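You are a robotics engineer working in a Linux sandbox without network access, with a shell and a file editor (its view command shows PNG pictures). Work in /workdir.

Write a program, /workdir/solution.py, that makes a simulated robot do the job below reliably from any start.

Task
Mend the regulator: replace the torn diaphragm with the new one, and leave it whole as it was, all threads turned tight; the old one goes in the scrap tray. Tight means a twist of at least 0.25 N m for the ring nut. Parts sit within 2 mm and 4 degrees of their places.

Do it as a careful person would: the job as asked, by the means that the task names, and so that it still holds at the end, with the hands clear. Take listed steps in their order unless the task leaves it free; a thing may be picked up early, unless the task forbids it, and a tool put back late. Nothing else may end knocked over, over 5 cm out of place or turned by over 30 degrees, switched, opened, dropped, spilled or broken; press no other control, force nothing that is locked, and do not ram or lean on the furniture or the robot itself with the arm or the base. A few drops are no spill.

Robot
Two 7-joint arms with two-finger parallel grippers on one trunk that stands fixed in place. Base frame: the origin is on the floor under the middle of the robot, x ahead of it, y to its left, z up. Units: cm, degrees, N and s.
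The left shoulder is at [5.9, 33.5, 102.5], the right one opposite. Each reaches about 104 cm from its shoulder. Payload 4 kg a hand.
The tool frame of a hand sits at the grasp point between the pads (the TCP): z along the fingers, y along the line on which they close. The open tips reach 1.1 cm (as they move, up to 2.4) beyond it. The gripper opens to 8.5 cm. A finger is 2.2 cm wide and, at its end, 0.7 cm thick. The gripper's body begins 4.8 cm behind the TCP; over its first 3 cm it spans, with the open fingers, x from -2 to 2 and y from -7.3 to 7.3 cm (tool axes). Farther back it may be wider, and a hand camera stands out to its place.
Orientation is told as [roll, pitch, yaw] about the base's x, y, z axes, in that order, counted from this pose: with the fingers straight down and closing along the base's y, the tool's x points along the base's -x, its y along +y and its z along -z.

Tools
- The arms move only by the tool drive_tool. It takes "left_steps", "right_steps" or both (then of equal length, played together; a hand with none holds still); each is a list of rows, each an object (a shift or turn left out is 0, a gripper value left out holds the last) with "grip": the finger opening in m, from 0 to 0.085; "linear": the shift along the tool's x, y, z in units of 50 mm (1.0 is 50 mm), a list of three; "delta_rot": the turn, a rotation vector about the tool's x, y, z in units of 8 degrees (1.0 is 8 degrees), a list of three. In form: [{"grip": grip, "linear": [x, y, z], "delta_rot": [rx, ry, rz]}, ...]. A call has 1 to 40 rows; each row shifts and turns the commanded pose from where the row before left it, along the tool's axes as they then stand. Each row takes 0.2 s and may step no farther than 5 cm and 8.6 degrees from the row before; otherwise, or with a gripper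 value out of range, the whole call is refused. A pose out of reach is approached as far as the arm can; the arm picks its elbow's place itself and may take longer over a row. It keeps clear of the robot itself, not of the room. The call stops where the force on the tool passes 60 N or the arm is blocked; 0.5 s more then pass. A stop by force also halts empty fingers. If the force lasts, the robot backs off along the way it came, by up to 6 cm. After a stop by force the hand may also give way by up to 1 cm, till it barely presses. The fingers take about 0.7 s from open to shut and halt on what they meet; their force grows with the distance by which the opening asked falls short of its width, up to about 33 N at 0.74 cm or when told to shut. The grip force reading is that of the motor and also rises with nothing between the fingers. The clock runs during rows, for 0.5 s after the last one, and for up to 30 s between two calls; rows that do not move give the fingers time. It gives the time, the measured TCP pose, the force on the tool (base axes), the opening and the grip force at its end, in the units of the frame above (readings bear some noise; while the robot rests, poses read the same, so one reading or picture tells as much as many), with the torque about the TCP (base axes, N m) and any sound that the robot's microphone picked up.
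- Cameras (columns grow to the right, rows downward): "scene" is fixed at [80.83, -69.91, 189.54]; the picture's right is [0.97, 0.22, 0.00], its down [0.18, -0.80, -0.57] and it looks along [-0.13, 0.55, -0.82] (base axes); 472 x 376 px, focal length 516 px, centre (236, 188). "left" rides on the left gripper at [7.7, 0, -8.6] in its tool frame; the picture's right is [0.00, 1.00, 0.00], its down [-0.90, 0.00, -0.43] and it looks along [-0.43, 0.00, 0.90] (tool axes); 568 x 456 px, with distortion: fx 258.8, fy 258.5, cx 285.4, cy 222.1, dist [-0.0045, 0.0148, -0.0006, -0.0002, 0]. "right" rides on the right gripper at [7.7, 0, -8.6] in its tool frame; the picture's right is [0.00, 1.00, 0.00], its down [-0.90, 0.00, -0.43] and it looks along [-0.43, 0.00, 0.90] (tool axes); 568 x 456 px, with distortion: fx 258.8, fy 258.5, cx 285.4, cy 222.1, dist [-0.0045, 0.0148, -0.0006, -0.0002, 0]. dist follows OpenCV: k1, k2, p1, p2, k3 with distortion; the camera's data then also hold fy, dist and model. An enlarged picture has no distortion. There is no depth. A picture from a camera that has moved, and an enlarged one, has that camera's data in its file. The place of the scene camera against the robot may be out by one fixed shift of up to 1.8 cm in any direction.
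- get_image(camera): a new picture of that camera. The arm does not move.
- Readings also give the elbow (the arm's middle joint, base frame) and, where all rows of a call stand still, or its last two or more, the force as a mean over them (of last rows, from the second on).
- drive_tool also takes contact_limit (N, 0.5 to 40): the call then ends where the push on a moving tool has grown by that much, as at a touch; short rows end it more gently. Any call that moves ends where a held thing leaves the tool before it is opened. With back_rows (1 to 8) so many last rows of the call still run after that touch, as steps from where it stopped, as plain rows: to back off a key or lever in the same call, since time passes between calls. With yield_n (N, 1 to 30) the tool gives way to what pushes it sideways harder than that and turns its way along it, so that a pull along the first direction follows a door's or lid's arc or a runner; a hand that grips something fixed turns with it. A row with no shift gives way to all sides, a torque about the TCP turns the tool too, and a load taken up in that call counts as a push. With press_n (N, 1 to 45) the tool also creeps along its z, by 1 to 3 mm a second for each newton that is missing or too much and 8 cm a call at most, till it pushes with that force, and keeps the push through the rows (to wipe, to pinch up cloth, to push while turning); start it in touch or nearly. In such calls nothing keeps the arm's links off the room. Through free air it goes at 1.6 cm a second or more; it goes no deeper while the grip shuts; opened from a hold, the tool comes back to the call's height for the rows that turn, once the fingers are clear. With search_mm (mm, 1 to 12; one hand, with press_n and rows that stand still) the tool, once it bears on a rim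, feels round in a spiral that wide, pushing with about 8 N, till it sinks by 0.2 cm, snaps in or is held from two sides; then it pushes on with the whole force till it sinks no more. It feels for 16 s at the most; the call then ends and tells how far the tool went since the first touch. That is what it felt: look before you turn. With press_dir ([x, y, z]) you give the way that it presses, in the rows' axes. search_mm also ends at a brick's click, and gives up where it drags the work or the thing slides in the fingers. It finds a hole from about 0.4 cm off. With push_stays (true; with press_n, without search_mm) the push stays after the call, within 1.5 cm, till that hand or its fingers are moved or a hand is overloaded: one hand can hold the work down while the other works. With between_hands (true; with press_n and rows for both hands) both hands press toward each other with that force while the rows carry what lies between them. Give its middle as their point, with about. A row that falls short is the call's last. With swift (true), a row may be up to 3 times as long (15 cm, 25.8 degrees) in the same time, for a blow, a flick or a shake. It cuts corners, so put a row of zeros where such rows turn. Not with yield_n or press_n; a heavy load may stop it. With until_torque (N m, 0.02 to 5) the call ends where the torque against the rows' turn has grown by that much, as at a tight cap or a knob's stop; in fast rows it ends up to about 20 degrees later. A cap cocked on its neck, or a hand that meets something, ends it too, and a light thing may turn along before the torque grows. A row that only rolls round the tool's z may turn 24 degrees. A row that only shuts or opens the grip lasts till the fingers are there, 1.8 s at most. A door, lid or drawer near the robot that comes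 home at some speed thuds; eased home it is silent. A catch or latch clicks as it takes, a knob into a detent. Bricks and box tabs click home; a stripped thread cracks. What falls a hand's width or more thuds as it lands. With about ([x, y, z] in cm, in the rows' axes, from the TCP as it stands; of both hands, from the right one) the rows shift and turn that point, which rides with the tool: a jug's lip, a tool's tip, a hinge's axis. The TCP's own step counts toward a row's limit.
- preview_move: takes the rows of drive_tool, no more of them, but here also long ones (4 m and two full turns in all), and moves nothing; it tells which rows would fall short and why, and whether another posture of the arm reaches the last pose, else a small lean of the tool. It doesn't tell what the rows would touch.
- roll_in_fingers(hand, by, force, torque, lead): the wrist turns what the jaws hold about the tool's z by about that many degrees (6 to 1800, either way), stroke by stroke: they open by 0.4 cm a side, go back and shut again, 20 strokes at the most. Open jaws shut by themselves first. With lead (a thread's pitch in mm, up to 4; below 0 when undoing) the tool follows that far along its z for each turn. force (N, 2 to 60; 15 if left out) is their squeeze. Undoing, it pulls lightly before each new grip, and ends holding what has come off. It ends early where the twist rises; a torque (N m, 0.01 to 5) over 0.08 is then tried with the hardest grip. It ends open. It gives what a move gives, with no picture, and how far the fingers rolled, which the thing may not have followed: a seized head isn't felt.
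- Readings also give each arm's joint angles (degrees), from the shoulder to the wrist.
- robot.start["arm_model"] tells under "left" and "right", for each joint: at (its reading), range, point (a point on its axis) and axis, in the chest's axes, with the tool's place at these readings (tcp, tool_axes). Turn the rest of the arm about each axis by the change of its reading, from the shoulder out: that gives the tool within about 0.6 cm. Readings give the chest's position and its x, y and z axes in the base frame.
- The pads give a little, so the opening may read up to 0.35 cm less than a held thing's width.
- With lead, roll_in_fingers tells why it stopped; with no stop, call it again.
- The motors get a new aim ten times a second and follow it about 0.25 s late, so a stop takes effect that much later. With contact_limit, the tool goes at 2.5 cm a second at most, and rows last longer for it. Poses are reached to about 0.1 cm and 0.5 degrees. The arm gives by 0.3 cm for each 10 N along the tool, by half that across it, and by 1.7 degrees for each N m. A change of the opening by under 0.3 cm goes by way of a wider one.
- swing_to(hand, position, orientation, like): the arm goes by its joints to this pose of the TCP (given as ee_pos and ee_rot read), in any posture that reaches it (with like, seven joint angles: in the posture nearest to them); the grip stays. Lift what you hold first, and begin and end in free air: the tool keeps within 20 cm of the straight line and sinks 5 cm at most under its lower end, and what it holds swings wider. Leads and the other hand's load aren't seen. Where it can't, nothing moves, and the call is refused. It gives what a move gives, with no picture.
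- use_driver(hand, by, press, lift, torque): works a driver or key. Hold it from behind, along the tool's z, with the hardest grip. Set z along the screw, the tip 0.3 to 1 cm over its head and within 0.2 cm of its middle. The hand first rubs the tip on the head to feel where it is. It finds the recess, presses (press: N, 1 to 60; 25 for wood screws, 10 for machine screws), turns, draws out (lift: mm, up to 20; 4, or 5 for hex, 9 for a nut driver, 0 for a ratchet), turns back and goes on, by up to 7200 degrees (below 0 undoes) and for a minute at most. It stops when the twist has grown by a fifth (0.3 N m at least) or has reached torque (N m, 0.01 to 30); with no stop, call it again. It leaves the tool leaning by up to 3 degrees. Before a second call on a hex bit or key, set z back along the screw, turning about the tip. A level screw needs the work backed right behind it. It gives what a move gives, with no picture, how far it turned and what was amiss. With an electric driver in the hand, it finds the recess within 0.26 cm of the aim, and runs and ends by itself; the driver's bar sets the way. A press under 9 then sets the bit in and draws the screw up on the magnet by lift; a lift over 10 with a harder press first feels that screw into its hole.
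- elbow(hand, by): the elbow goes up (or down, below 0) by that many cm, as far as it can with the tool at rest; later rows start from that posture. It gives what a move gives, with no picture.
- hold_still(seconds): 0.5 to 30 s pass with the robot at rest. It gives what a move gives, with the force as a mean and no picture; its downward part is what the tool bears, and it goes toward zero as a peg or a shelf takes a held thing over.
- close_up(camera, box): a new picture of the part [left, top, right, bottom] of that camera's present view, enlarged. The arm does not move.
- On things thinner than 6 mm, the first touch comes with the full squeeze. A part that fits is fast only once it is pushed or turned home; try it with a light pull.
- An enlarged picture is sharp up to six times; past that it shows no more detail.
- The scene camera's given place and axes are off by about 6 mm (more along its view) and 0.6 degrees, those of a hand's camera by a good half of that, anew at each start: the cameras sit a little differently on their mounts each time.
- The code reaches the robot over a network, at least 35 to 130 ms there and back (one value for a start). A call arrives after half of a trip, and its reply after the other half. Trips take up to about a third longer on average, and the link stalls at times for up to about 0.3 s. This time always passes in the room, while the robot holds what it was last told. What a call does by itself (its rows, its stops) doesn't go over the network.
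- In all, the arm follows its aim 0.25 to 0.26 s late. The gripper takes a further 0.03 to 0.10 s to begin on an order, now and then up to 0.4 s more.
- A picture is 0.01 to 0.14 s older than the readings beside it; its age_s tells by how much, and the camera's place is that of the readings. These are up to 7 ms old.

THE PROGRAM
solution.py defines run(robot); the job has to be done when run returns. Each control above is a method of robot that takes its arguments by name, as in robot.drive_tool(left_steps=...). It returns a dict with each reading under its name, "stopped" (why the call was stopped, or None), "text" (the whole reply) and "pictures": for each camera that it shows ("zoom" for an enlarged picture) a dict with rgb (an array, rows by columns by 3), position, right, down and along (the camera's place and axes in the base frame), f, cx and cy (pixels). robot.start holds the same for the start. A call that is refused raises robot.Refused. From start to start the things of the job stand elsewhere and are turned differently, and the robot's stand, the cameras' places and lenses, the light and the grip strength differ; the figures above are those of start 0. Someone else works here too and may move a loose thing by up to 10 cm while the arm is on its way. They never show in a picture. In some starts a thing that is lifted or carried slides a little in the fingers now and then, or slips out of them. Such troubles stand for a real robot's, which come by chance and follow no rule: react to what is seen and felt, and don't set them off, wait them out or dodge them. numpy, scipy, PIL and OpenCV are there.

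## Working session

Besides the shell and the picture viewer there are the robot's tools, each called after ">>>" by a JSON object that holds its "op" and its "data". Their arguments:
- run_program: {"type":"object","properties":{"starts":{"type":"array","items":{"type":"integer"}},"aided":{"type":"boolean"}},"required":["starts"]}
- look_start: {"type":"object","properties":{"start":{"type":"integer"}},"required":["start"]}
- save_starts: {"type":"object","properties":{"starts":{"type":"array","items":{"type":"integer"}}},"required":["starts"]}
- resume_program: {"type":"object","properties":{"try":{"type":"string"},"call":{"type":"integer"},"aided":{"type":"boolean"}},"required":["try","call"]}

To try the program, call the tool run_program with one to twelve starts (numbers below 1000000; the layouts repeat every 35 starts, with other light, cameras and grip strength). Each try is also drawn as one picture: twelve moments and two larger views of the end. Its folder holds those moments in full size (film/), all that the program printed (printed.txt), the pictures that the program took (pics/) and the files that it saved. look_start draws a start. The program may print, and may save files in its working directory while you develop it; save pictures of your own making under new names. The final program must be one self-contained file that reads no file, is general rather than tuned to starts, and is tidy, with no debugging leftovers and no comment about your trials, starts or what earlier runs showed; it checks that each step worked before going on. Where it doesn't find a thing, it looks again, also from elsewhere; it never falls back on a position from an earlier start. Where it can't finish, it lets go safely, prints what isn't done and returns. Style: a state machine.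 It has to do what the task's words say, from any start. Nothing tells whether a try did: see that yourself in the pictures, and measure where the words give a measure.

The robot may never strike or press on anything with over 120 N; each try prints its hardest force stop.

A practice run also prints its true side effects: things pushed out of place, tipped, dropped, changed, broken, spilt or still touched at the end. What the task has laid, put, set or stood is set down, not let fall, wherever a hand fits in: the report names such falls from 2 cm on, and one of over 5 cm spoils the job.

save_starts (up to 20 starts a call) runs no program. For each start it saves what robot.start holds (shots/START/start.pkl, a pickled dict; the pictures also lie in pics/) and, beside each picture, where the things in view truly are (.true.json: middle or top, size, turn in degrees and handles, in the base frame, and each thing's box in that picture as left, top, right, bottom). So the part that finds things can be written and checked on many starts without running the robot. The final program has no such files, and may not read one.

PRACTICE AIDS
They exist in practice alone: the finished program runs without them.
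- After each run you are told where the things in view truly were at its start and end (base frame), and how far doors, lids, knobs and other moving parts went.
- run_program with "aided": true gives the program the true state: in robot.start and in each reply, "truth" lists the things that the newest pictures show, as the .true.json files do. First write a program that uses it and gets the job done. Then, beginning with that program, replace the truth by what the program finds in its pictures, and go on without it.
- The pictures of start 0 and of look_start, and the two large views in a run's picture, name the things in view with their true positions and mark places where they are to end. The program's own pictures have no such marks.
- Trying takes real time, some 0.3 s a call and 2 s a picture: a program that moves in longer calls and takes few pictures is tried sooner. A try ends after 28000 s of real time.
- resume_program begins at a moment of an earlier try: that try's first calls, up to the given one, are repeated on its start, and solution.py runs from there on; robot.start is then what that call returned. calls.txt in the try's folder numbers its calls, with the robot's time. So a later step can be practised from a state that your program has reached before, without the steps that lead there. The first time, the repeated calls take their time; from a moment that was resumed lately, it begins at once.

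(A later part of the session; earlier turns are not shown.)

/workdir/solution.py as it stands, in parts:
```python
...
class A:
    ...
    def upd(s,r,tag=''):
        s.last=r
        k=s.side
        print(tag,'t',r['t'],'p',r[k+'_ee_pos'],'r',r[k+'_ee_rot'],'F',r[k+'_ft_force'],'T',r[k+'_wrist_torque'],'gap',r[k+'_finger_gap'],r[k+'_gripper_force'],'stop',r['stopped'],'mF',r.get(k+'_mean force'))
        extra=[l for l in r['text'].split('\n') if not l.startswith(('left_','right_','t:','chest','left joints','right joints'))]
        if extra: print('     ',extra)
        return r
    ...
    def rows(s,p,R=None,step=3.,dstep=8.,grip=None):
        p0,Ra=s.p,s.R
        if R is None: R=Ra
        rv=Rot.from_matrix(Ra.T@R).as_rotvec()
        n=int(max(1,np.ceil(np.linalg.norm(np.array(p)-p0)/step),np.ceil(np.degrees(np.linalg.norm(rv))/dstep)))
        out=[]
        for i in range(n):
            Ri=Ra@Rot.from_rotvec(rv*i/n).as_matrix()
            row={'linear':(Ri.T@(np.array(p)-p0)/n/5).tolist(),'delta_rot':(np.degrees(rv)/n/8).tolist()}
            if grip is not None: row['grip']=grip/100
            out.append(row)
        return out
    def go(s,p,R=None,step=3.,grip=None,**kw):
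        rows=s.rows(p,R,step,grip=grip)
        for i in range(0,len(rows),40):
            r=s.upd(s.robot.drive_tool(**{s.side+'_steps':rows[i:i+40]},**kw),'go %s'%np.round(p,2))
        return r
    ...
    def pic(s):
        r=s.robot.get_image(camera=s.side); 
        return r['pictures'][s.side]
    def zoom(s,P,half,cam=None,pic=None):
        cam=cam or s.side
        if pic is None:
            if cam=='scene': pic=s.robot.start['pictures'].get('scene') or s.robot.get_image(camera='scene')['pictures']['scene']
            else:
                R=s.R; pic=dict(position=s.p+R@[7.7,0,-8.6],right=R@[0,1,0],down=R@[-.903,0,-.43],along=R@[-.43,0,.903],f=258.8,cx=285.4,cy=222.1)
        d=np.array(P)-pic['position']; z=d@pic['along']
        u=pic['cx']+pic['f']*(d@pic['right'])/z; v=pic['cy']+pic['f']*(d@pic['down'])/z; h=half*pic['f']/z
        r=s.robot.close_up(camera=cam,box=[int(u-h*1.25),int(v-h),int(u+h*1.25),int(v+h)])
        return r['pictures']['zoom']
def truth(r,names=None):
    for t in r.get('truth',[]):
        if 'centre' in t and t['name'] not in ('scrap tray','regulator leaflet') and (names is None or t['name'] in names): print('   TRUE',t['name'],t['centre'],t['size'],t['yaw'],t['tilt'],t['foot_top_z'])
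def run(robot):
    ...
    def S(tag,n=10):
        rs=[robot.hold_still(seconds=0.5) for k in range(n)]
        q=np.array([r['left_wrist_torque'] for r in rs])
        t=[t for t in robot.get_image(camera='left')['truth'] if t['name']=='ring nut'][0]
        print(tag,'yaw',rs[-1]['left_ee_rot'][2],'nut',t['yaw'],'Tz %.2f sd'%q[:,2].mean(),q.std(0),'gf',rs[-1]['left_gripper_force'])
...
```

```bash
cd /workdir; df -h . | tail -1
cat > dev/motion.py <<'EOF'
"""Mend the regulator: take it apart, swap the diaphragm, put it together and tighten the nut."""
from dataclasses import dataclass, field

import cv2
import numpy as np
from scipy.optimize import least_squares
from scipy.spatial.transform import Rotation

UP = np.array([0.0, 0.0, 1.0])


# ---------------------------------------------------------------- geometry

def unit(v):
    v = np.asarray(v, float)
    return v / (np.linalg.norm(v, axis=-1, keepdims=True) + 1e-12)


def wrap(deg):
    return (deg + 180.0) % 360.0 - 180.0


def towards(deg):
    return np.array([np.cos(np.radians(deg)), np.sin(np.radians(deg)), 0.0])


def bearing(v):
    return float(np.degrees(np.arctan2(v[1], v[0])))


def flat(v):
    return np.array([v[0], v[1], 0.0])


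def span(v):
    """Length of the horizontal part of v."""
    return float(np.hypot(v[0], v[1]))


def angle(a, b):
    return float(np.degrees(np.arccos(np.clip(unit(a) @ unit(b), -1.0, 1.0))))


def turned(rotvec_deg):
    return Rotation.from_rotvec(rotvec_deg, degrees=True).as_matrix()


def rotvec(matrix):
    return Rotation.from_matrix(matrix).as_rotvec(degrees=True)


def swing(a, b):
    """The shortest turn that takes direction a to direction b, as a rotation vector."""
    return unit(np.cross(a, b)) * angle(a, b)


def tool_axes(heading, lean=0.0):
    """Fingers down with the camera on the side of `heading`; the tips lean to that side."""
    return turned(UP * heading) @ turned([0.0, -lean, 0.0]) @ np.diag([1.0, -1.0, -1.0])


def split_axes(axes):
    """A tool's axes as its swing away from straight down and its heading."""
    away = swing(-UP, axes[:, 2])
    return away, bearing((turned(away).T @ axes)[:, 0])


def tip_reach(gap):
    """How far the finger tips stand beyond the TCP at this opening."""
    return 2.4 - 1.3 * (gap / 8.5) ** 2


# ---------------------------------------------------------------- the arms

class Trouble(Exception):
    """A step did not work out; the state machine looks again and decides what comes next."""


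class Link:
    """The robot together with its newest readings."""

    def __init__(self, robot):
        self.robot = robot
        self.now = dict(robot.start)

    def call(self, control, **arguments):
        try:
            reply = getattr(self.robot, control)(**arguments)
        except self.robot.Refused as refusal:
            raise Trouble(f"{control} was refused: {refusal}") from None
        self.now.update(reply)
        return reply


class Arm:
    """One arm: keeps track of its commanded pose and turns poses into rows."""

    MAX_TWIST = 150.0

    def __init__(self, link, side):
        self.link, self.side = link, side
        model = link.now["arm_model"][side]
        joints = np.array(model["point"])
        self.shoulder = np.array(link.now["chest position"]) + [*joints[0][:2], joints[1][2]]
        self.hand_length = np.linalg.norm(model["tcp"] - joints[5])
        self.length = (np.linalg.norm(joints[3] - joints[1])
                       + np.linalg.norm(joints[5] - joints[3]))
        self.wrist_sign = np.sign(model["axis"][6][2])
        self.aim, self.aim_axes = self.position, self.axes

    def reading(self, name):
        return np.array(self.link.now[f"{self.side}_{name}"], float)

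    @property
    def position(self):
        return self.reading("ee_pos")

    @property
    def axes(self):
        turn = Rotation.from_euler("xyz", self.reading("ee_rot"), degrees=True)
        return turn.as_matrix() @ np.diag([-1.0, 1.0, -1.0])

    @property
    def gap(self):
        return float(self.reading("finger_gap"))

    def azimuth(self, point):
        return bearing(point - self.shoulder)

    def twist(self, point, axes):
        """The last joint's angle, roughly, with the tool at this pose."""
        return wrap(split_axes(axes)[1] - self.azimuth(point))

    def spare_reach(self, point, axes):
        wrist = point - self.hand_length * axes[:, 2]
        return self.length - 1.5 - np.linalg.norm(wrist - self.shoulder)

    def present_twist(self):
        joint = self.wrist_sign * self.reading("joint angles")[6]
        return joint + wrap(self.twist(self.aim, self.aim_axes) - joint)

    def sweep(self, point, axes, count):
        """`count` poses on the straight way to a pose; the wrist keeps off its end stop."""
        away0, heading0 = split_axes(self.aim_axes)
        away1 = split_axes(axes)[0]
        change = (self.twist(point, axes) - self.present_twist()
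                  + wrap(self.azimuth(point) - self.azimuth(self.aim)))
        return [(self.aim + s * (point - self.aim),
                 turned(away0 + s * (away1 - away0)) @ tool_axes(heading0 + s * change))
                for s in np.arange(1, count + 1) / count]

    def move(self, point, axes=None, pace=3.0, grip=None, **options):
        """Go straight to a pose; tells whether the arm got there without a stop."""
        point = np.asarray(point, float)
        if axes is None:
            poses = [(point, self.aim_axes)]
        else:
            poses = self.sweep(point, axes, 12)
        return self.follow(poses, pace, grip, **options)

    def shift(self, by, **options):
        return self.move(self.aim + by, **options)

    def follow(self, poses, pace=3.0, grip=None, spin=8.0, **options):
        """Run along a list of poses in rows of at most `pace` cm and `spin` degrees."""
        poses = [(self.aim, self.aim_axes)] + list(poses)
        cost = np.cumsum([0.0] + [
            max(np.linalg.norm(b[0] - a[0]) / pace,
                np.linalg.norm(rotvec(a[1].T @ b[1])) / spin, 1e-9)
            for a, b in zip(poses, poses[1:])])
        count = int(np.ceil(cost[-1]))
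        stations = []
        for s in np.arange(1, count + 1) * cost[-1] / count:
            i = min(int(np.searchsorted(cost, s)), len(poses) - 1)
            (p0, a0), (p1, a1) = poses[i - 1], poses[i]
            share = (s - cost[i - 1]) / (cost[i] - cost[i - 1])
            stations.append((p0 + share * (p1 - p0), a0 @ turned(share * rotvec(a0.T @ a1))))
        return all(self.drive(stations[i:i + 40], grip, **options)
                   for i in range(0, count, 40))

    def drive(self, stations, grip=None, **options):
        rows, (point, axes) = [], (self.aim, self.aim_axes)
        for next_point, next_axes in stations:
            rows.append({"linear": (axes.T @ (next_point - point) / 5.0).round(6).tolist(),
                         "delta_rot": (rotvec(axes.T @ next_axes) / 8.0).round(6).tolist()})
            point, axes = next_point, next_axes
        if grip is not None:
            rows[0]["grip"] = float(np.clip(grip, 0.0, 8.5)) / 100.0
        reply = self.link.call("drive_tool", **{f"{self.side}_steps": rows}, **options)
        arrived = not reply["stopped"] and "out of reach" not in reply["text"]
        if arrived:
            self.aim, self.aim_axes = point, axes
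        elif "on the row's line" in (reply["stopped"] or ""):
            way = unit(point - self.aim)
            self.aim = self.aim + way * (way @ (self.position - self.aim))
            if np.linalg.norm(rotvec(axes.T @ self.aim_axes)) > 0.01:
                self.aim, self.aim_axes = self.position, self.axes
        else:
            self.aim, self.aim_axes = self.position, self.axes
        return arrived

    def set_grip(self, opening):
        self.drive([(self.aim, self.aim_axes)], opening)

    def force(self, rows=4):
        """The mean force on the resting tool."""
        self.link.call("drive_tool", **{f"{self.side}_steps": [{}] * rows})
        return self.reading("mean force")

    def trim_aim(self):
        """In free air the measured pose scatters round the commanded one: lean towards it."""
        self.aim = self.aim + 0.2 * (self.position - self.aim)
        self.aim_axes = turned(0.2 * rotvec(self.axes @ self.aim_axes.T)) @ self.aim_axes

EOF
cat > dev/aided1.py <<'EOF'
import pickle
META=[]
np.set_printoptions(precision=2,suppress=True,linewidth=200)
SPEC={'ring nut':(5.68,2.05,1.62),'bonnet':(2.97,4.25,4.7),'spring':(1.95,3.65,3.4),'torn diaphragm':(1.19,3.45,2.3),'diaphragm':(1.19,3.45,2.3)}
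class J:
    def __init__(s,robot):
        s.L=Link(robot); s.arms={k:Arm(s.L,k) for k in ('left','right')}; s.T={}
        s.note(robot.start)
        call=s.L.call
        def logged(c,**k):
            r=call(c,**k)
            x=[l for l in r['text'].split('\n') if not l.startswith(('left_','right_','t:','chest','left joints','right joints')) and 'times; it has' not in l and 'as much as was asked' not in l]
            if x and c=='drive_tool': print('   !',r.get('t'),x)
            return r
        s.L.call=logged
    def note(s,r):
        for t in r.get('truth',[]):
            if 'centre' in t:
                o=s.T.get(t['name']); s.T[t['name']]=t
                if o and t['name']!=getattr(s,'held',None) and np.linalg.norm(np.array(o['centre'])-t['centre'])>1: print('   MOVED',s.L.now['t'],t['name'],o['centre'],'->',t['centre'],t['tilt'])
    def shot(s,cam,tag,P=None,half=4):
        if P is None:
            r=s.L.call('get_image',camera=cam); pic=r['pictures'][cam]
        else:
            a=s.arms[cam]; R=a.axes; d=R.T@(P-a.position)-[7.7,0,-8.6]; z=d@[-.43,0,.903]
            u=285.4+258.8*d[1]/z; v=222.1+258.8*(d@[-.903,0,-.43])/z; h=half*258.8/z
            r=s.L.call('close_up',camera=cam,box=[int(u-1.25*h),int(v-h),int(u+1.25*h),int(v+h)]); pic=r['pictures']['zoom']
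        s.note(r)
        META.append(dict(tag=tag,cam=cam,pic={k:v for k,v in pic.items() if k!='rgb'},truth=r.get('truth'),now={k:v for k,v in s.L.now.items() if k not in('pictures','truth','text','arm_model')}))
        pickle.dump(META,open('meta.pkl','wb'))
    def base(s,n):
        t=s.T[n]; return np.array([*t['centre'][:2],t['foot_top_z'][0]])
    def park(s,a):
        p=a.shoulder+[32,0,8]; a.move(a.aim+UP*max(0,96-a.aim[2]) if a.spare_reach(a.aim+UP*12,a.aim_axes)>0 else a.aim-a.aim_axes[:,2]*5); a.move(p,tool_axes(np.sign(a.present_twist())*90))
    def use(s,a):
        if getattr(s,'a',None) is not a:
            s.park(s.arms['left' if a.side=='right' else 'right']); s.a=a
    def lean(s,a,P):
        for l in range(0,60,3):
            R=tool_axes(a.azimuth(P),l)
            if a.spare_reach(P+UP*8,R)>0.5: return l
        return 60
    def inhand(s,a,n,tag):
        s.shot(a.side,'hand '+n+' '+tag,a.position+a.axes[:,2]*1.5,3.5)
        t=s.T[n]; off=a.axes.T@(np.array(t['centre'])-a.position)
        ok=abs(a.gap-SPEC[n][0])<0.3 and a.reading('gripper_force')>8
        print('  hand',n,tag,s.L.now['t'],'off',off,'tilt',t['tilt'],'gap',a.gap,a.reading('gripper_force'),'' if ok else 'LOST at %s'%t['centre'])
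        if not ok: raise Trouble('lost')
        return off
    def head(s,a,P):
        h=s.away
        return a.azimuth(P)+np.clip(wrap(h-a.azimuth(P)),-110,110)
    def pick(s,a,n,R,hi):
        w,dz,H=SPEC[n]
        for k in range(4):
            b=s.base(n)
            z=max(b[2]+H+7,88) if n!='ring nut' else 89
            if a.aim[2]<87: a.shift(-a.aim_axes[:,2]*min(87-a.aim[2],10))
            p=b-R[:,2]*(z-b[2])
            a.move(p,R,grip=8.5); s.shot(a.side,'look '+n); s.shot(a.side,'lookz '+n,b+UP*H/2,4.5)
            if np.linalg.norm(s.base(n)-b)<0.5: break
        b=s.base(n)
        if s.T[n]['tilt']>10: print('TILTED',s.T[n]); raise SystemExit
        tip=b+UP*(dz-tip_reach(w)+0.6*span(R[:,2])); p=tip-R[:,2]*tip_reach(w)
        a.move(p+UP*2.5,R,grip=w+1.6); a.move(p,pace=.8,contact_limit=8)
        s.shot(a.side,'around '+n,a.position+a.axes[:,2]*1.5,3.5)
        s.held=n; a.set_grip(w-0.9); s.inhand(a,n,'gripped')
    def carry(s,a,n,dest,hi,R):
        H=SPEC[n][2]
        z0=s.base(n)[2]
        a.shift(UP*(hi-z0)/2,pace=1); s.inhand(a,n,'lift1')
        a.shift(UP*(hi-z0)/2,pace=1); off=s.inhand(a,n,'lift2')
        p=np.array([*dest[:2],hi+H/2])-R@off
        for q,Q in a.sweep(p,R,3):
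            a.move(q,Q,pace=1.5); off=s.inhand(a,n,'way')
    def place(s,a,n,dest):
        H=SPEC[n][2]
        off=a.axes.T@(np.array(s.T[n]['centre'])-a.position)
        p=dest+UP*H/2-a.aim_axes@off
        a.move([*p[:2],a.aim[2]])
        if dest[2]<76: a.move(p+UP*1.2,pace=1); s.inhand(a,n,'low')
        for k in range(8):
            a.move([*a.aim[:2],p[2]-0.4],pace=0.3,contact_limit=3.5)
            left=a.position[2]-p[2]
            if left<0.15: break
            a.shift(-UP*0.15); F=a.force(); print('    stuck',round(left,2),F,a.reading('wrist_torque'))
            a.shift(flat(F)/40+UP*.15)
        s.inhand(a,n,'down %.2f'%left)
    def release(s,a,n):
        a.set_grip(SPEC[n][0]+1.4); s.held=None
        a.shift(-a.aim_axes[:,2]*8); a.set_grip(8.5); s.shot(a.side,'after '+n,s.base(n)+UP,4.5); print('  placed',n,s.T[n]['centre'],s.T[n]['tilt'])
    def transfer(s,a,n,destf,hi,lean=0,keep=False,unscrew=False):
        s.use(a)
        for k in range(4):
            b=s.base(n); dest=destf()
            far=b if span(b-a.shoulder)>span(dest-a.shoulder) else dest
            lean=s.lean(a,far) if 'diaph' in n else 0
            R0=tool_axes(a.azimuth(b) if lean else s.head(a,b),lean); R1=tool_axes(a.azimuth(dest) if lean else s.head(a,dest),lean)
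            print('transfer',n,a.side,b,dest,'lean',lean)
            try:
                if unscrew and span(b-s.C)<1: s.unscrew(a)
                else: s.pick(a,n,R0,hi)
                s.carry(a,n,dest,hi,R1)
                if n=='torn diaphragm':
                    s.shot(a.side,'tray'); 
                    if span(destf()-dest)>1:
                        d=destf()-dest; dest=destf(); a.shift(flat(d))
                s.place(a,n,dest)
                if not keep: s.release(a,n)
                return
            except Trouble as e:
                s.held=None; a.set_grip(SPEC[n][0]+1.6); a.shift(-a.aim_axes[:,2]*5); a.set_grip(8.5)
                s.shot(a.side,'lost '+n); s.shot('scene','lost '+n); print('  after loss',s.T[n])
    def roll(s,a,deg,rise,**k):
        n=int(abs(deg)//20)+1
        return a.follow([(a.aim+UP*rise*i/n,turned(UP*deg*i/n)@a.aim_axes) for i in range(1,n+1)],**k)
    def unscrew(s,a):
        n='ring nut'; az=a.azimuth(s.C)
        for k in range(7):
            s.held=n
            s.shot(a.side,'nut',s.C+UP*2,4)
            p=np.array([*s.C[:2],s.base(n)[2]+2.05])
            if k==0: a.move([*p[:2],89],tool_axes(az-140),grip=7.4)
            else: s.roll(a,-280,0,spin=22)
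            a.move(p,tool_axes(az-140),pace=1.5); a.set_grip(0)
            z=a.position[2]; a.shift(UP*.1)
            s.roll(a,280,0.3); F=a.force(); 
            a.shift(UP*.25); F2=a.force()
            print('  stroke',k,'rise %.2f'%(a.position[2]-z),F,F2,a.reading('joint angles')[6])
            if F2[2]>-3 and a.position[2]>82.4: s.inhand(a,n,'free'); a.set_grip(4.8); return
            a.move([*a.aim[:2],a.position[2]]); a.set_grip(7.4)
    def tighten(s,a):
        az=a.azimuth(s.C); tot=0
        for k in range(6):
            a.set_grip(7.4); s.shot(a.side,'nut',s.C+UP*2,4)
            s.roll(a,140-a.present_twist(),0,spin=22)
            a.move([*s.C[:2],s.base('ring nut')[2]+2.05]); a.set_grip(0)
            if k==0: a.shift(-UP*.1)
            h=a.present_twist()
            ok=s.roll(a,-280,-.16,until_torque=0.25); tot+=h-a.present_twist()
            print('  tighten',k,tot,a.position,a.reading('wrist_torque'),s.T['ring nut']['foot_top_z'])
            if not ok: break
        s.shot(a.side,'nut',s.C+UP*2,4); y0=s.T['ring nut']['yaw']
        s.roll(a,-25,0,spin=3)
        q=np.array([s.L.call('hold_still',seconds=.5)[a.side+'_wrist_torque'] for k in range(8)]); s.shot(a.side,'nut',s.C+UP*2,4)
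        print('  Tz',q[:,2],'more',wrap(y0-s.T['ring nut']['yaw']),a.reading('gripper_force'))
        s.release(a,'ring nut')
    def go(s):
        s.C=C=np.array([*s.T['ring nut']['centre'][:2],79.5]); yaw=s.T['ring nut']['yaw']; s.away=yaw-90
        m=min(s.arms.values(),key=lambda a:span(C-a.shoulder)); s.use(m); az=m.azimuth(C)
        top=C+UP*5.1
        for u,l,d in [(-130,0,12),(-65,0,17),(0,20,14),(0,0,6),(65,0,12),(130,0,5),(90,-15,8),(-90,20,6)]:
            R=tool_axes(az+u,l); p=top-R[:,2]*d
            while m.spare_reach(p,R)<0: p=p+unit(flat(m.shoulder-p))
            m.move(p,R); s.shot(m.side,'calib'); s.shot(m.side,'calibz',top,2.5)
        for du,dv in [(14,-4),(18,-10)]:
            P=C+towards(yaw)*du+towards(yaw+90)*dv; P[2]=76; R=tool_axes(m.azimuth(P),30); m.move(P-R[:,2]*26,R); s.shot(m.side,'survey')
        s.shot('scene','scene')
        spots=[]
        for n in range(3):
            best=None
            for r in (9,10.5,12,14):
                for t in range(0,360,10):
                    q=C+towards(yaw+t)*r; q[2]=74; u,v=r*np.cos(np.radians(t)),r*np.sin(np.radians(t))
                    if v>4 or v<-13 or u<-11 or (abs(u)<11.5 and abs(v)<8.5): continue
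                    if m.spare_reach(q+UP*15,tool_axes(0))<0: continue
                    if span(q-s.base('diaphragm'))<9 or ('scrap tray' in s.T and span(q-s.base('scrap tray'))<12.5) or any(span(q-o)<8.5 for o in spots): continue
                    if best is None: best=q
            spots.append(best)
        print('spots',spots)
        s.transfer(m,'ring nut',lambda:spots[2],85.4,unscrew=True)
        s.transfer(m,'bonnet',lambda:spots[1],84.3)
        s.transfer(m,'spring',lambda:spots[0],82.6)
        def arm(P): return min(s.arms.values(),key=lambda a:max(s.lean(a,P),s.lean(a,C))+(0 if a is s.a else 8))
        tray=lambda:s.base('scrap tray')+UP*.4
        s.transfer(arm(tray()),'torn diaphragm',tray,81.2)
        s.transfer(arm(s.base('diaphragm')),'diaphragm',lambda:C,81.2)
        s.transfer(m,'spring',lambda:C+UP*.6,82.6)
        s.transfer(m,'bonnet',lambda:C+UP*.4,84.3)
        s.transfer(m,'ring nut',lambda:C+UP*.5,85.4,keep=True)
        s.tighten(m)
def run(robot):
    try: J(robot).go()
    except SystemExit: pass
EOF
cat dev/motion.py dev/aided1.py > solution.py
```

```text
/dev/vda        252G  1.5G   80G   2% /
```

>>> {"op": "run_program", "data": {"starts": [0], "aided": true}}

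```text
start 0: the program ran to its end; ended at 415 s after 347 calls; force stops 0; side effects: none; picture: runs/018_start0/film.png
truly, at the start (base frame, cm): diaphragm middle [64.0, 6.0, 75.1], turned -63.0 degrees; bonnet middle [57.3, -2.1, 82.3], turned -45.0 degrees; ring nut middle [57.3, -2.1, 80.2], turned -45.0 degrees; scrap tray top [74.4, -18.2, 74.4], turned -59.0 degrees; scrap tray middle [74.4, -18.2, 75.2], turned -59.0 degrees
truly, at the end (base frame, cm): diaphragm middle [57.3, -2.1, 80.7], turned -64.0 degrees; bonnet middle [57.3, -2.1, 82.3], turned -45.0 degrees; ring nut middle [57.3, -2.1, 80.2], turned 92.0 degrees; torn diaphragm middle [74.3, -18.3, 75.5], turned -63.0 degrees; scrap tray top [74.4, -18.2, 74.4], turned -59.0 degrees; scrap tray middle [74.4, -18.2, 75.2], turned -59.0 degrees; regulator leaflet middle [87.8, 9.3, 87.3], turned -34.0 degrees
0.63 [-0.23  0.13  0.28] [-0.01  0.04  0.03]
  hand diaphragm down 0.63 264.7 off [-0.09  0.02  2.55] tilt 0 gap 1.16 24.0 
  placed diaphragm [57.3, -2.1, 80.7] 0
transfer spring right [49.9 -7.3 74. ] [57.3 -2.1 80.1] lean 0
  hand spring gripped 275.3 off [-0.02  0.04  2.  ] tilt 0 gap 1.94 26.0 
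  hand spring lift1 277.1 off [-0.08 -0.03  2.04] tilt 0 gap 1.94 8.1 
  hand spring lift2 278.8 off [-0.03  0.03  2.04] tilt 0 gap 1.94 26.6 
  hand spring way 280.2 off [-0.04 -0.02  2.02] tilt 0 gap 1.94 26.3 
  hand spring way 281.5 off [-0.02  0.01  1.97] tilt 0 gap 1.94 26.4 
  hand spring way 282.8 off [-0.07 -0.02  1.98] tilt 0 gap 1.94 25.9 
  hand spring down -0.01 286.6 off [0.03 0.01 1.97] tilt 0 gap 1.94 25.2 
  placed spring [57.4, -2.2, 81.8] 0
transfer bonnet right [ 56.3 -14.   74. ] [57.3 -2.1 79.9] lean 0
  hand bonnet gripped 297.0 off [0.02 0.04 1.9 ] tilt 0 gap 2.99 32.2 
  hand bonnet lift1 299.0 off [0.08 0.02 1.98] tilt 0 gap 2.99 31.9 
  hand bonnet lift2 300.9 off [ 0.06 -0.04  1.9 ] tilt 0 gap 2.99 32.4 
  hand bonnet way 302.2 off [0.06 0.02 1.87] tilt 0 gap 2.99 32.0 
  hand bonnet way 303.6 off [ 0.   -0.01  1.92] tilt 0 gap 2.99 32.7 
  hand bonnet way 304.9 off [-0.02 -0.02  1.93] tilt 0 gap 2.99 32.4 
  hand bonnet down 0.04 310.0 off [0.01 0.02 1.92] tilt 0 gap 2.99 32.1 
  placed bonnet [57.3, -2.1, 82.3] 0
transfer ring nut right [43.5 -0.8 74. ] [57.3 -2.1 80. ] lean 0
  hand ring nut gripped 320.0 off [0.1  0.03 1.3 ] tilt 0 gap 5.64 26.6 
  hand ring nut lift1 321.9 off [0.13 0.01 1.3 ] tilt 0 gap 5.64 25.9 
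  hand ring nut lift2 323.9 off [ 0.08 -0.06  1.29] tilt 0 gap 5.64 26.0 
  hand ring nut way 325.4 off [0.11 0.03 1.34] tilt 0 gap 5.64 26.4 
  hand ring nut way 326.9 off [0.03 0.01 1.3 ] tilt 0 gap 5.64 26.8 
  hand ring nut way 328.6 off [ 0.06 -0.04  1.33] tilt 0 gap 5.64 26.3 
  hand ring nut down 0.03 334.3 off [ 0.1  -0.05  1.37] tilt 0 gap 5.64 26.2 
  tighten 0 279.99999999999994 [57.3  -2.06 81.87] [ 0.01 -0.03  0.01] [80.0, 81.6]
  tighten 1 559.9999999999999 [57.31 -2.02 81.96] [ 0.   -0.04  0.03] [79.9, 81.5]
  tighten 2 839.9999999999999 [57.29 -2.05 81.96] [-0.03 -0.5  -0.05] [79.7, 81.3]
   ! 400.3 ['stopped in row 33 (right hand): the torque grew by the amount asked; the commanded pose is now the measured one']
  tighten 3 1091.3671066616937 [57.26 -2.01 81.97] [-0.07  0.36 -0.29] [79.6, 81.2]
  Tz [ 0.21  0.01 -0.1  -0.23  0.35  0.21 -0.18  0.13] more 6.0 32.4
  placed ring nut [57.3, -2.1, 80.2] 0
```

```bash
cd /workdir; cut -c1-170 runs/018_start0/printed.txt | head -50
```

```text
spots [array([49.93, -7.26, 74.  ]), array([ 56.25, -14.05,  74.  ]), array([43.35, -0.88, 74.  ])]
transfer ring nut right [57.3 -2.1 79.4] [43.35 -0.88 74.  ] lean 0
  stroke 0 rise 0.29 [-1.69  2.66 -6.13] [-0.2   4.18 -9.58] 107.8
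  stroke 1 rise 0.16 [-2.75  1.03 -6.23] [ -2.16   0.99 -11.94] 138.3
  stroke 2 rise 0.18 [-3.09  0.65 -9.55] [  0.93   2.32 -14.63] 149.2
  stroke 3 rise 0.61 [-0.42  0.01 -0.82] [-0.09  0.09 -1.42] 150.8
  hand ring nut free 123.8 off [0.04 0.03 1.46] tilt 1 gap 5.67 32.1 
  hand ring nut lift1 126.0 off [-0.02  0.03  1.47] tilt 1 gap 5.67 32.7 
  hand ring nut lift2 127.3 off [-0.02  0.06  1.5 ] tilt 1 gap 5.67 32.6 
  hand ring nut way 130.2 off [ 0.06 -0.    1.52] tilt 1 gap 5.63 31.6 
  hand ring nut way 133.2 off [0.02 0.   1.47] tilt 1 gap 5.63 31.8 
  hand ring nut way 136.1 off [0.04 0.05 1.52] tilt 1 gap 5.63 31.7 
  hand ring nut low 139.8 off [-0.02  0.04  1.5 ] tilt 1 gap 5.63 31.8 
  hand ring nut down -0.03 141.8 off [-0.01 -0.    1.5 ] tilt 0 gap 5.63 31.8 
  placed ring nut [43.5, -0.8, 74.8] 0
transfer bonnet right [57.3 -2.1 79.9] [ 56.25 -14.05  74.  ] lean 0
  hand bonnet gripped 153.0 off [-0.02  0.02  2.19] tilt 0 gap 2.96 32.7 
  hand bonnet lift1 154.4 off [-0.01 -0.02  2.2 ] tilt 0 gap 2.96 32.0 
  hand bonnet lift2 155.7 off [ 0.02 -0.03  2.18] tilt 0 gap 2.96 32.0 
  hand bonnet way 157.1 off [0.05 0.06 2.27] tilt 0 gap 2.96 32.1 
  hand bonnet way 158.4 off [-0.01  0.01  2.23] tilt 0 gap 2.96 32.5 
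  hand bonnet way 159.7 off [0.03 0.02 2.21] tilt 0 gap 2.96 32.0 
  hand bonnet low 163.4 off [0.02 0.03 2.25] tilt 0 gap 2.96 32.3 
  hand bonnet down 0.02 165.7 off [-0.    0.03  2.18] tilt 0 gap 2.96 31.6 
  placed bonnet [56.3, -14.0, 76.4] 0
transfer spring right [57.3 -2.1 80.1] [49.93 -7.26 74.  ] lean 0
  hand spring gripped 176.3 off [ 0.   -0.04  1.94] tilt 0 gap 1.96 27.2 
  hand spring lift1 177.4 off [ 0.03 -0.    1.94] tilt 0 gap 1.96 26.3 
  hand spring lift2 178.6 off [-0.   -0.06  1.98] tilt 0 gap 1.96 27.3 
  hand spring way 179.9 off [ 0.03 -0.01  2.04] tilt 0 gap 1.96 27.1 
  hand spring way 181.2 off [ 0.06 -0.03  2.04] tilt 0 gap 1.96 26.7 
  hand spring way 182.6 off [-0.02 -0.02  1.99] tilt 0 gap 1.96 27.0 
  hand spring low 185.7 off [0.02 0.05 1.91] tilt 0 gap 1.96 27.1 
  hand spring down 0.02 187.8 off [-0.02  0.05  2.01] tilt 0 gap 1.96 26.9 
  placed spring [49.9, -7.3, 75.7] 0
transfer torn diaphragm right [57.3 -2.1 79.5] [ 74.4 -18.2  74.4] lean 0
  hand torn diaphragm gripped 198.6 off [-0.01  0.01  2.28] tilt 1 gap 1.23 24.3 
  hand torn diaphragm lift1 199.6 off [0.   0.02 2.33] tilt 1 gap 1.23 24.9 
  hand torn diaphragm lift2 200.5 off [0.05 0.02 2.21] tilt 1 gap 1.23 24.8 
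  hand torn diaphragm way 202.5 off [ 0.05 -0.02  2.17] tilt 1 gap 1.23 24.5 
  hand torn diaphragm way 204.4 off [0.   0.02 2.27] tilt 1 gap 1.23 24.6 
  hand torn diaphragm way 206.3 off [ 0.01 -0.    2.29] tilt 0 gap 1.23 24.8 
  hand torn diaphragm low 209.2 off [-0.02  0.02  2.28] tilt 0 gap 1.23 25.0 
  hand torn diaphragm down -0.02 211.3 off [0.01 0.02 2.22] tilt 0 gap 1.23 24.6 
  placed torn diaphragm [74.3, -18.3, 75.5] 0
transfer diaphragm right [64.  6. 74.] [57.3 -2.1 79.5] lean 0
  hand diaphragm gripped 222.8 off [-0.15  0.01  2.29] tilt 1 gap 1.16 23.2 
  hand diaphragm lift1 224.4 off [-0.08  0.04  2.28] tilt 1 gap 1.16 23.5 
  hand diaphragm lift2 225.9 off [-0.13  0.02  2.39] tilt 1 gap 1.16 23.6 
  hand diaphragm way 227.4 off [ 0.03 -0.02  2.39] tilt 0 gap 1.16 23.6 
```

```bash
cd /workdir; ls -la . dev runs data 2>/dev/null | head -100
```

```text
.:
total 60
drwxr-xr-x  8 agent agent  4096 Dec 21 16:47 .
drwxr-xr-x 22 root  root   4096 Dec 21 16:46 ..
drwxr-xr-x  2 agent agent  4096 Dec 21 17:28 dev
-rw-r--r--  1 agent agent   793 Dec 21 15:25 mont.py
drwxr-xr-x  2 agent agent  4096 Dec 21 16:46 pics
drwxr-xr-x 19 agent agent  4096 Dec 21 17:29 runs
drwxr-xr-x 22 agent agent  4096 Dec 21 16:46 shots
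-rw-r--r--  1 agent agent 17888 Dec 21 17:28 solution.py
drwxr-xr-x  3 agent agent  4096 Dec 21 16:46 start0
drwxr-xr-x  2 agent agent  4096 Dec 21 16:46 tmp

dev:
total 36
drwxr-xr-x 2 agent agent  4096 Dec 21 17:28 .
drwxr-xr-x 8 agent agent  4096 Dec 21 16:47 ..
-rw-r--r-- 1 agent agent 10016 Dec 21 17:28 aided1.py
-rw-r--r-- 1 agent agent  1199 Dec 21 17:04 e1.py
-rw-r--r-- 1 agent agent  3064 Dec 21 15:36 lib0.py
-rw-r--r-- 1 agent agent  7872 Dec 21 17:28 motion.py

runs:
total 76
drwxr-xr-x 19 agent agent 4096 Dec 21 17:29 .
drwxr-xr-x  8 agent agent 4096 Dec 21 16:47 ..
drwxr-xr-x  2 agent agent 4096 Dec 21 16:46 002_start0
drwxr-xr-x  2 agent agent 4096 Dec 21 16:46 003_start0
drwxr-xr-x  2 agent agent 4096 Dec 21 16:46 004_start0
drwxr-xr-x  2 agent agent 4096 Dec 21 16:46 005_start0
drwxr-xr-x  2 agent agent 4096 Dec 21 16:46 006_start0
drwxr-xr-x  2 agent agent 4096 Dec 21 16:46 007_start0
drwxr-xr-x  2 agent agent 4096 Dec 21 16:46 008_start0
drwxr-xr-x  2 agent agent 4096 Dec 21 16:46 009_start0
drwxr-xr-x  2 agent agent 4096 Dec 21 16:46 010_start0
drwxr-xr-x  2 agent agent 4096 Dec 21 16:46 011_start0
drwxr-xr-x  2 agent agent 4096 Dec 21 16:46 012_start0
drwxr-xr-x  2 agent agent 4096 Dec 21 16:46 013_start0
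drwxr-xr-x  2 agent agent 4096 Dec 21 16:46 014_start0
drwxr-xr-x  2 agent agent 4096 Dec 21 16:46 015_start0
drwxr-xr-x  4 agent agent 4096 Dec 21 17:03 016_start0
drwxr-xr-x  4 agent agent 4096 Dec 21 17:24 017_start0
drwxr-xr-x  4 agent agent 4096 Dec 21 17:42 018_start0
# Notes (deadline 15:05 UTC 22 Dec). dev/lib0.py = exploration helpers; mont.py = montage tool
Geometry (table z=74): seat floor 79.5, neck rim top 80.4, nut tight 79.4-81.0 (dia 5.7), nut at thread start 80.0-81.6; pitch 2mm, 3 turns + ~13 deg
bonnet 79.9-84.6 (body dia 2.97, flange 4.2), black screw on top; spring dia 2.0 x 3.4 (80.1-83.5), diaphragm dia 4.2 x 2.3, stem dia 1.19
Order: body, diaphragm(stem up), spring, bonnet, nut. Bonnet lifts together with loose nut (nut hangs .5 lower). Spring stands on table fine.
Tips beyond TCP: 2.4 shut, 1.1 open. Commanded pose persists between calls; aim noise sd .04cm/.15deg per move. 3N per mm along z
Nut comes free only when pulled lightly while turning; roll_in_fingers undo kept turning & jammed (0.84Nm) -> use own strokes.
j7 limit: camera pointing at own shoulder (yaw==azimuth) is forbidden. wrist 30.95 behind TCP, shoulder-wrist max 73.5
A row that falls short ends the call. Start 0 has a slip event (grip force drops to 0 for a moment) after lifting ~3cm.
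Torque readings chatter +-0.4 when a tight nut is gripped. Layouts 20-34 kept unseen for final tests.
```

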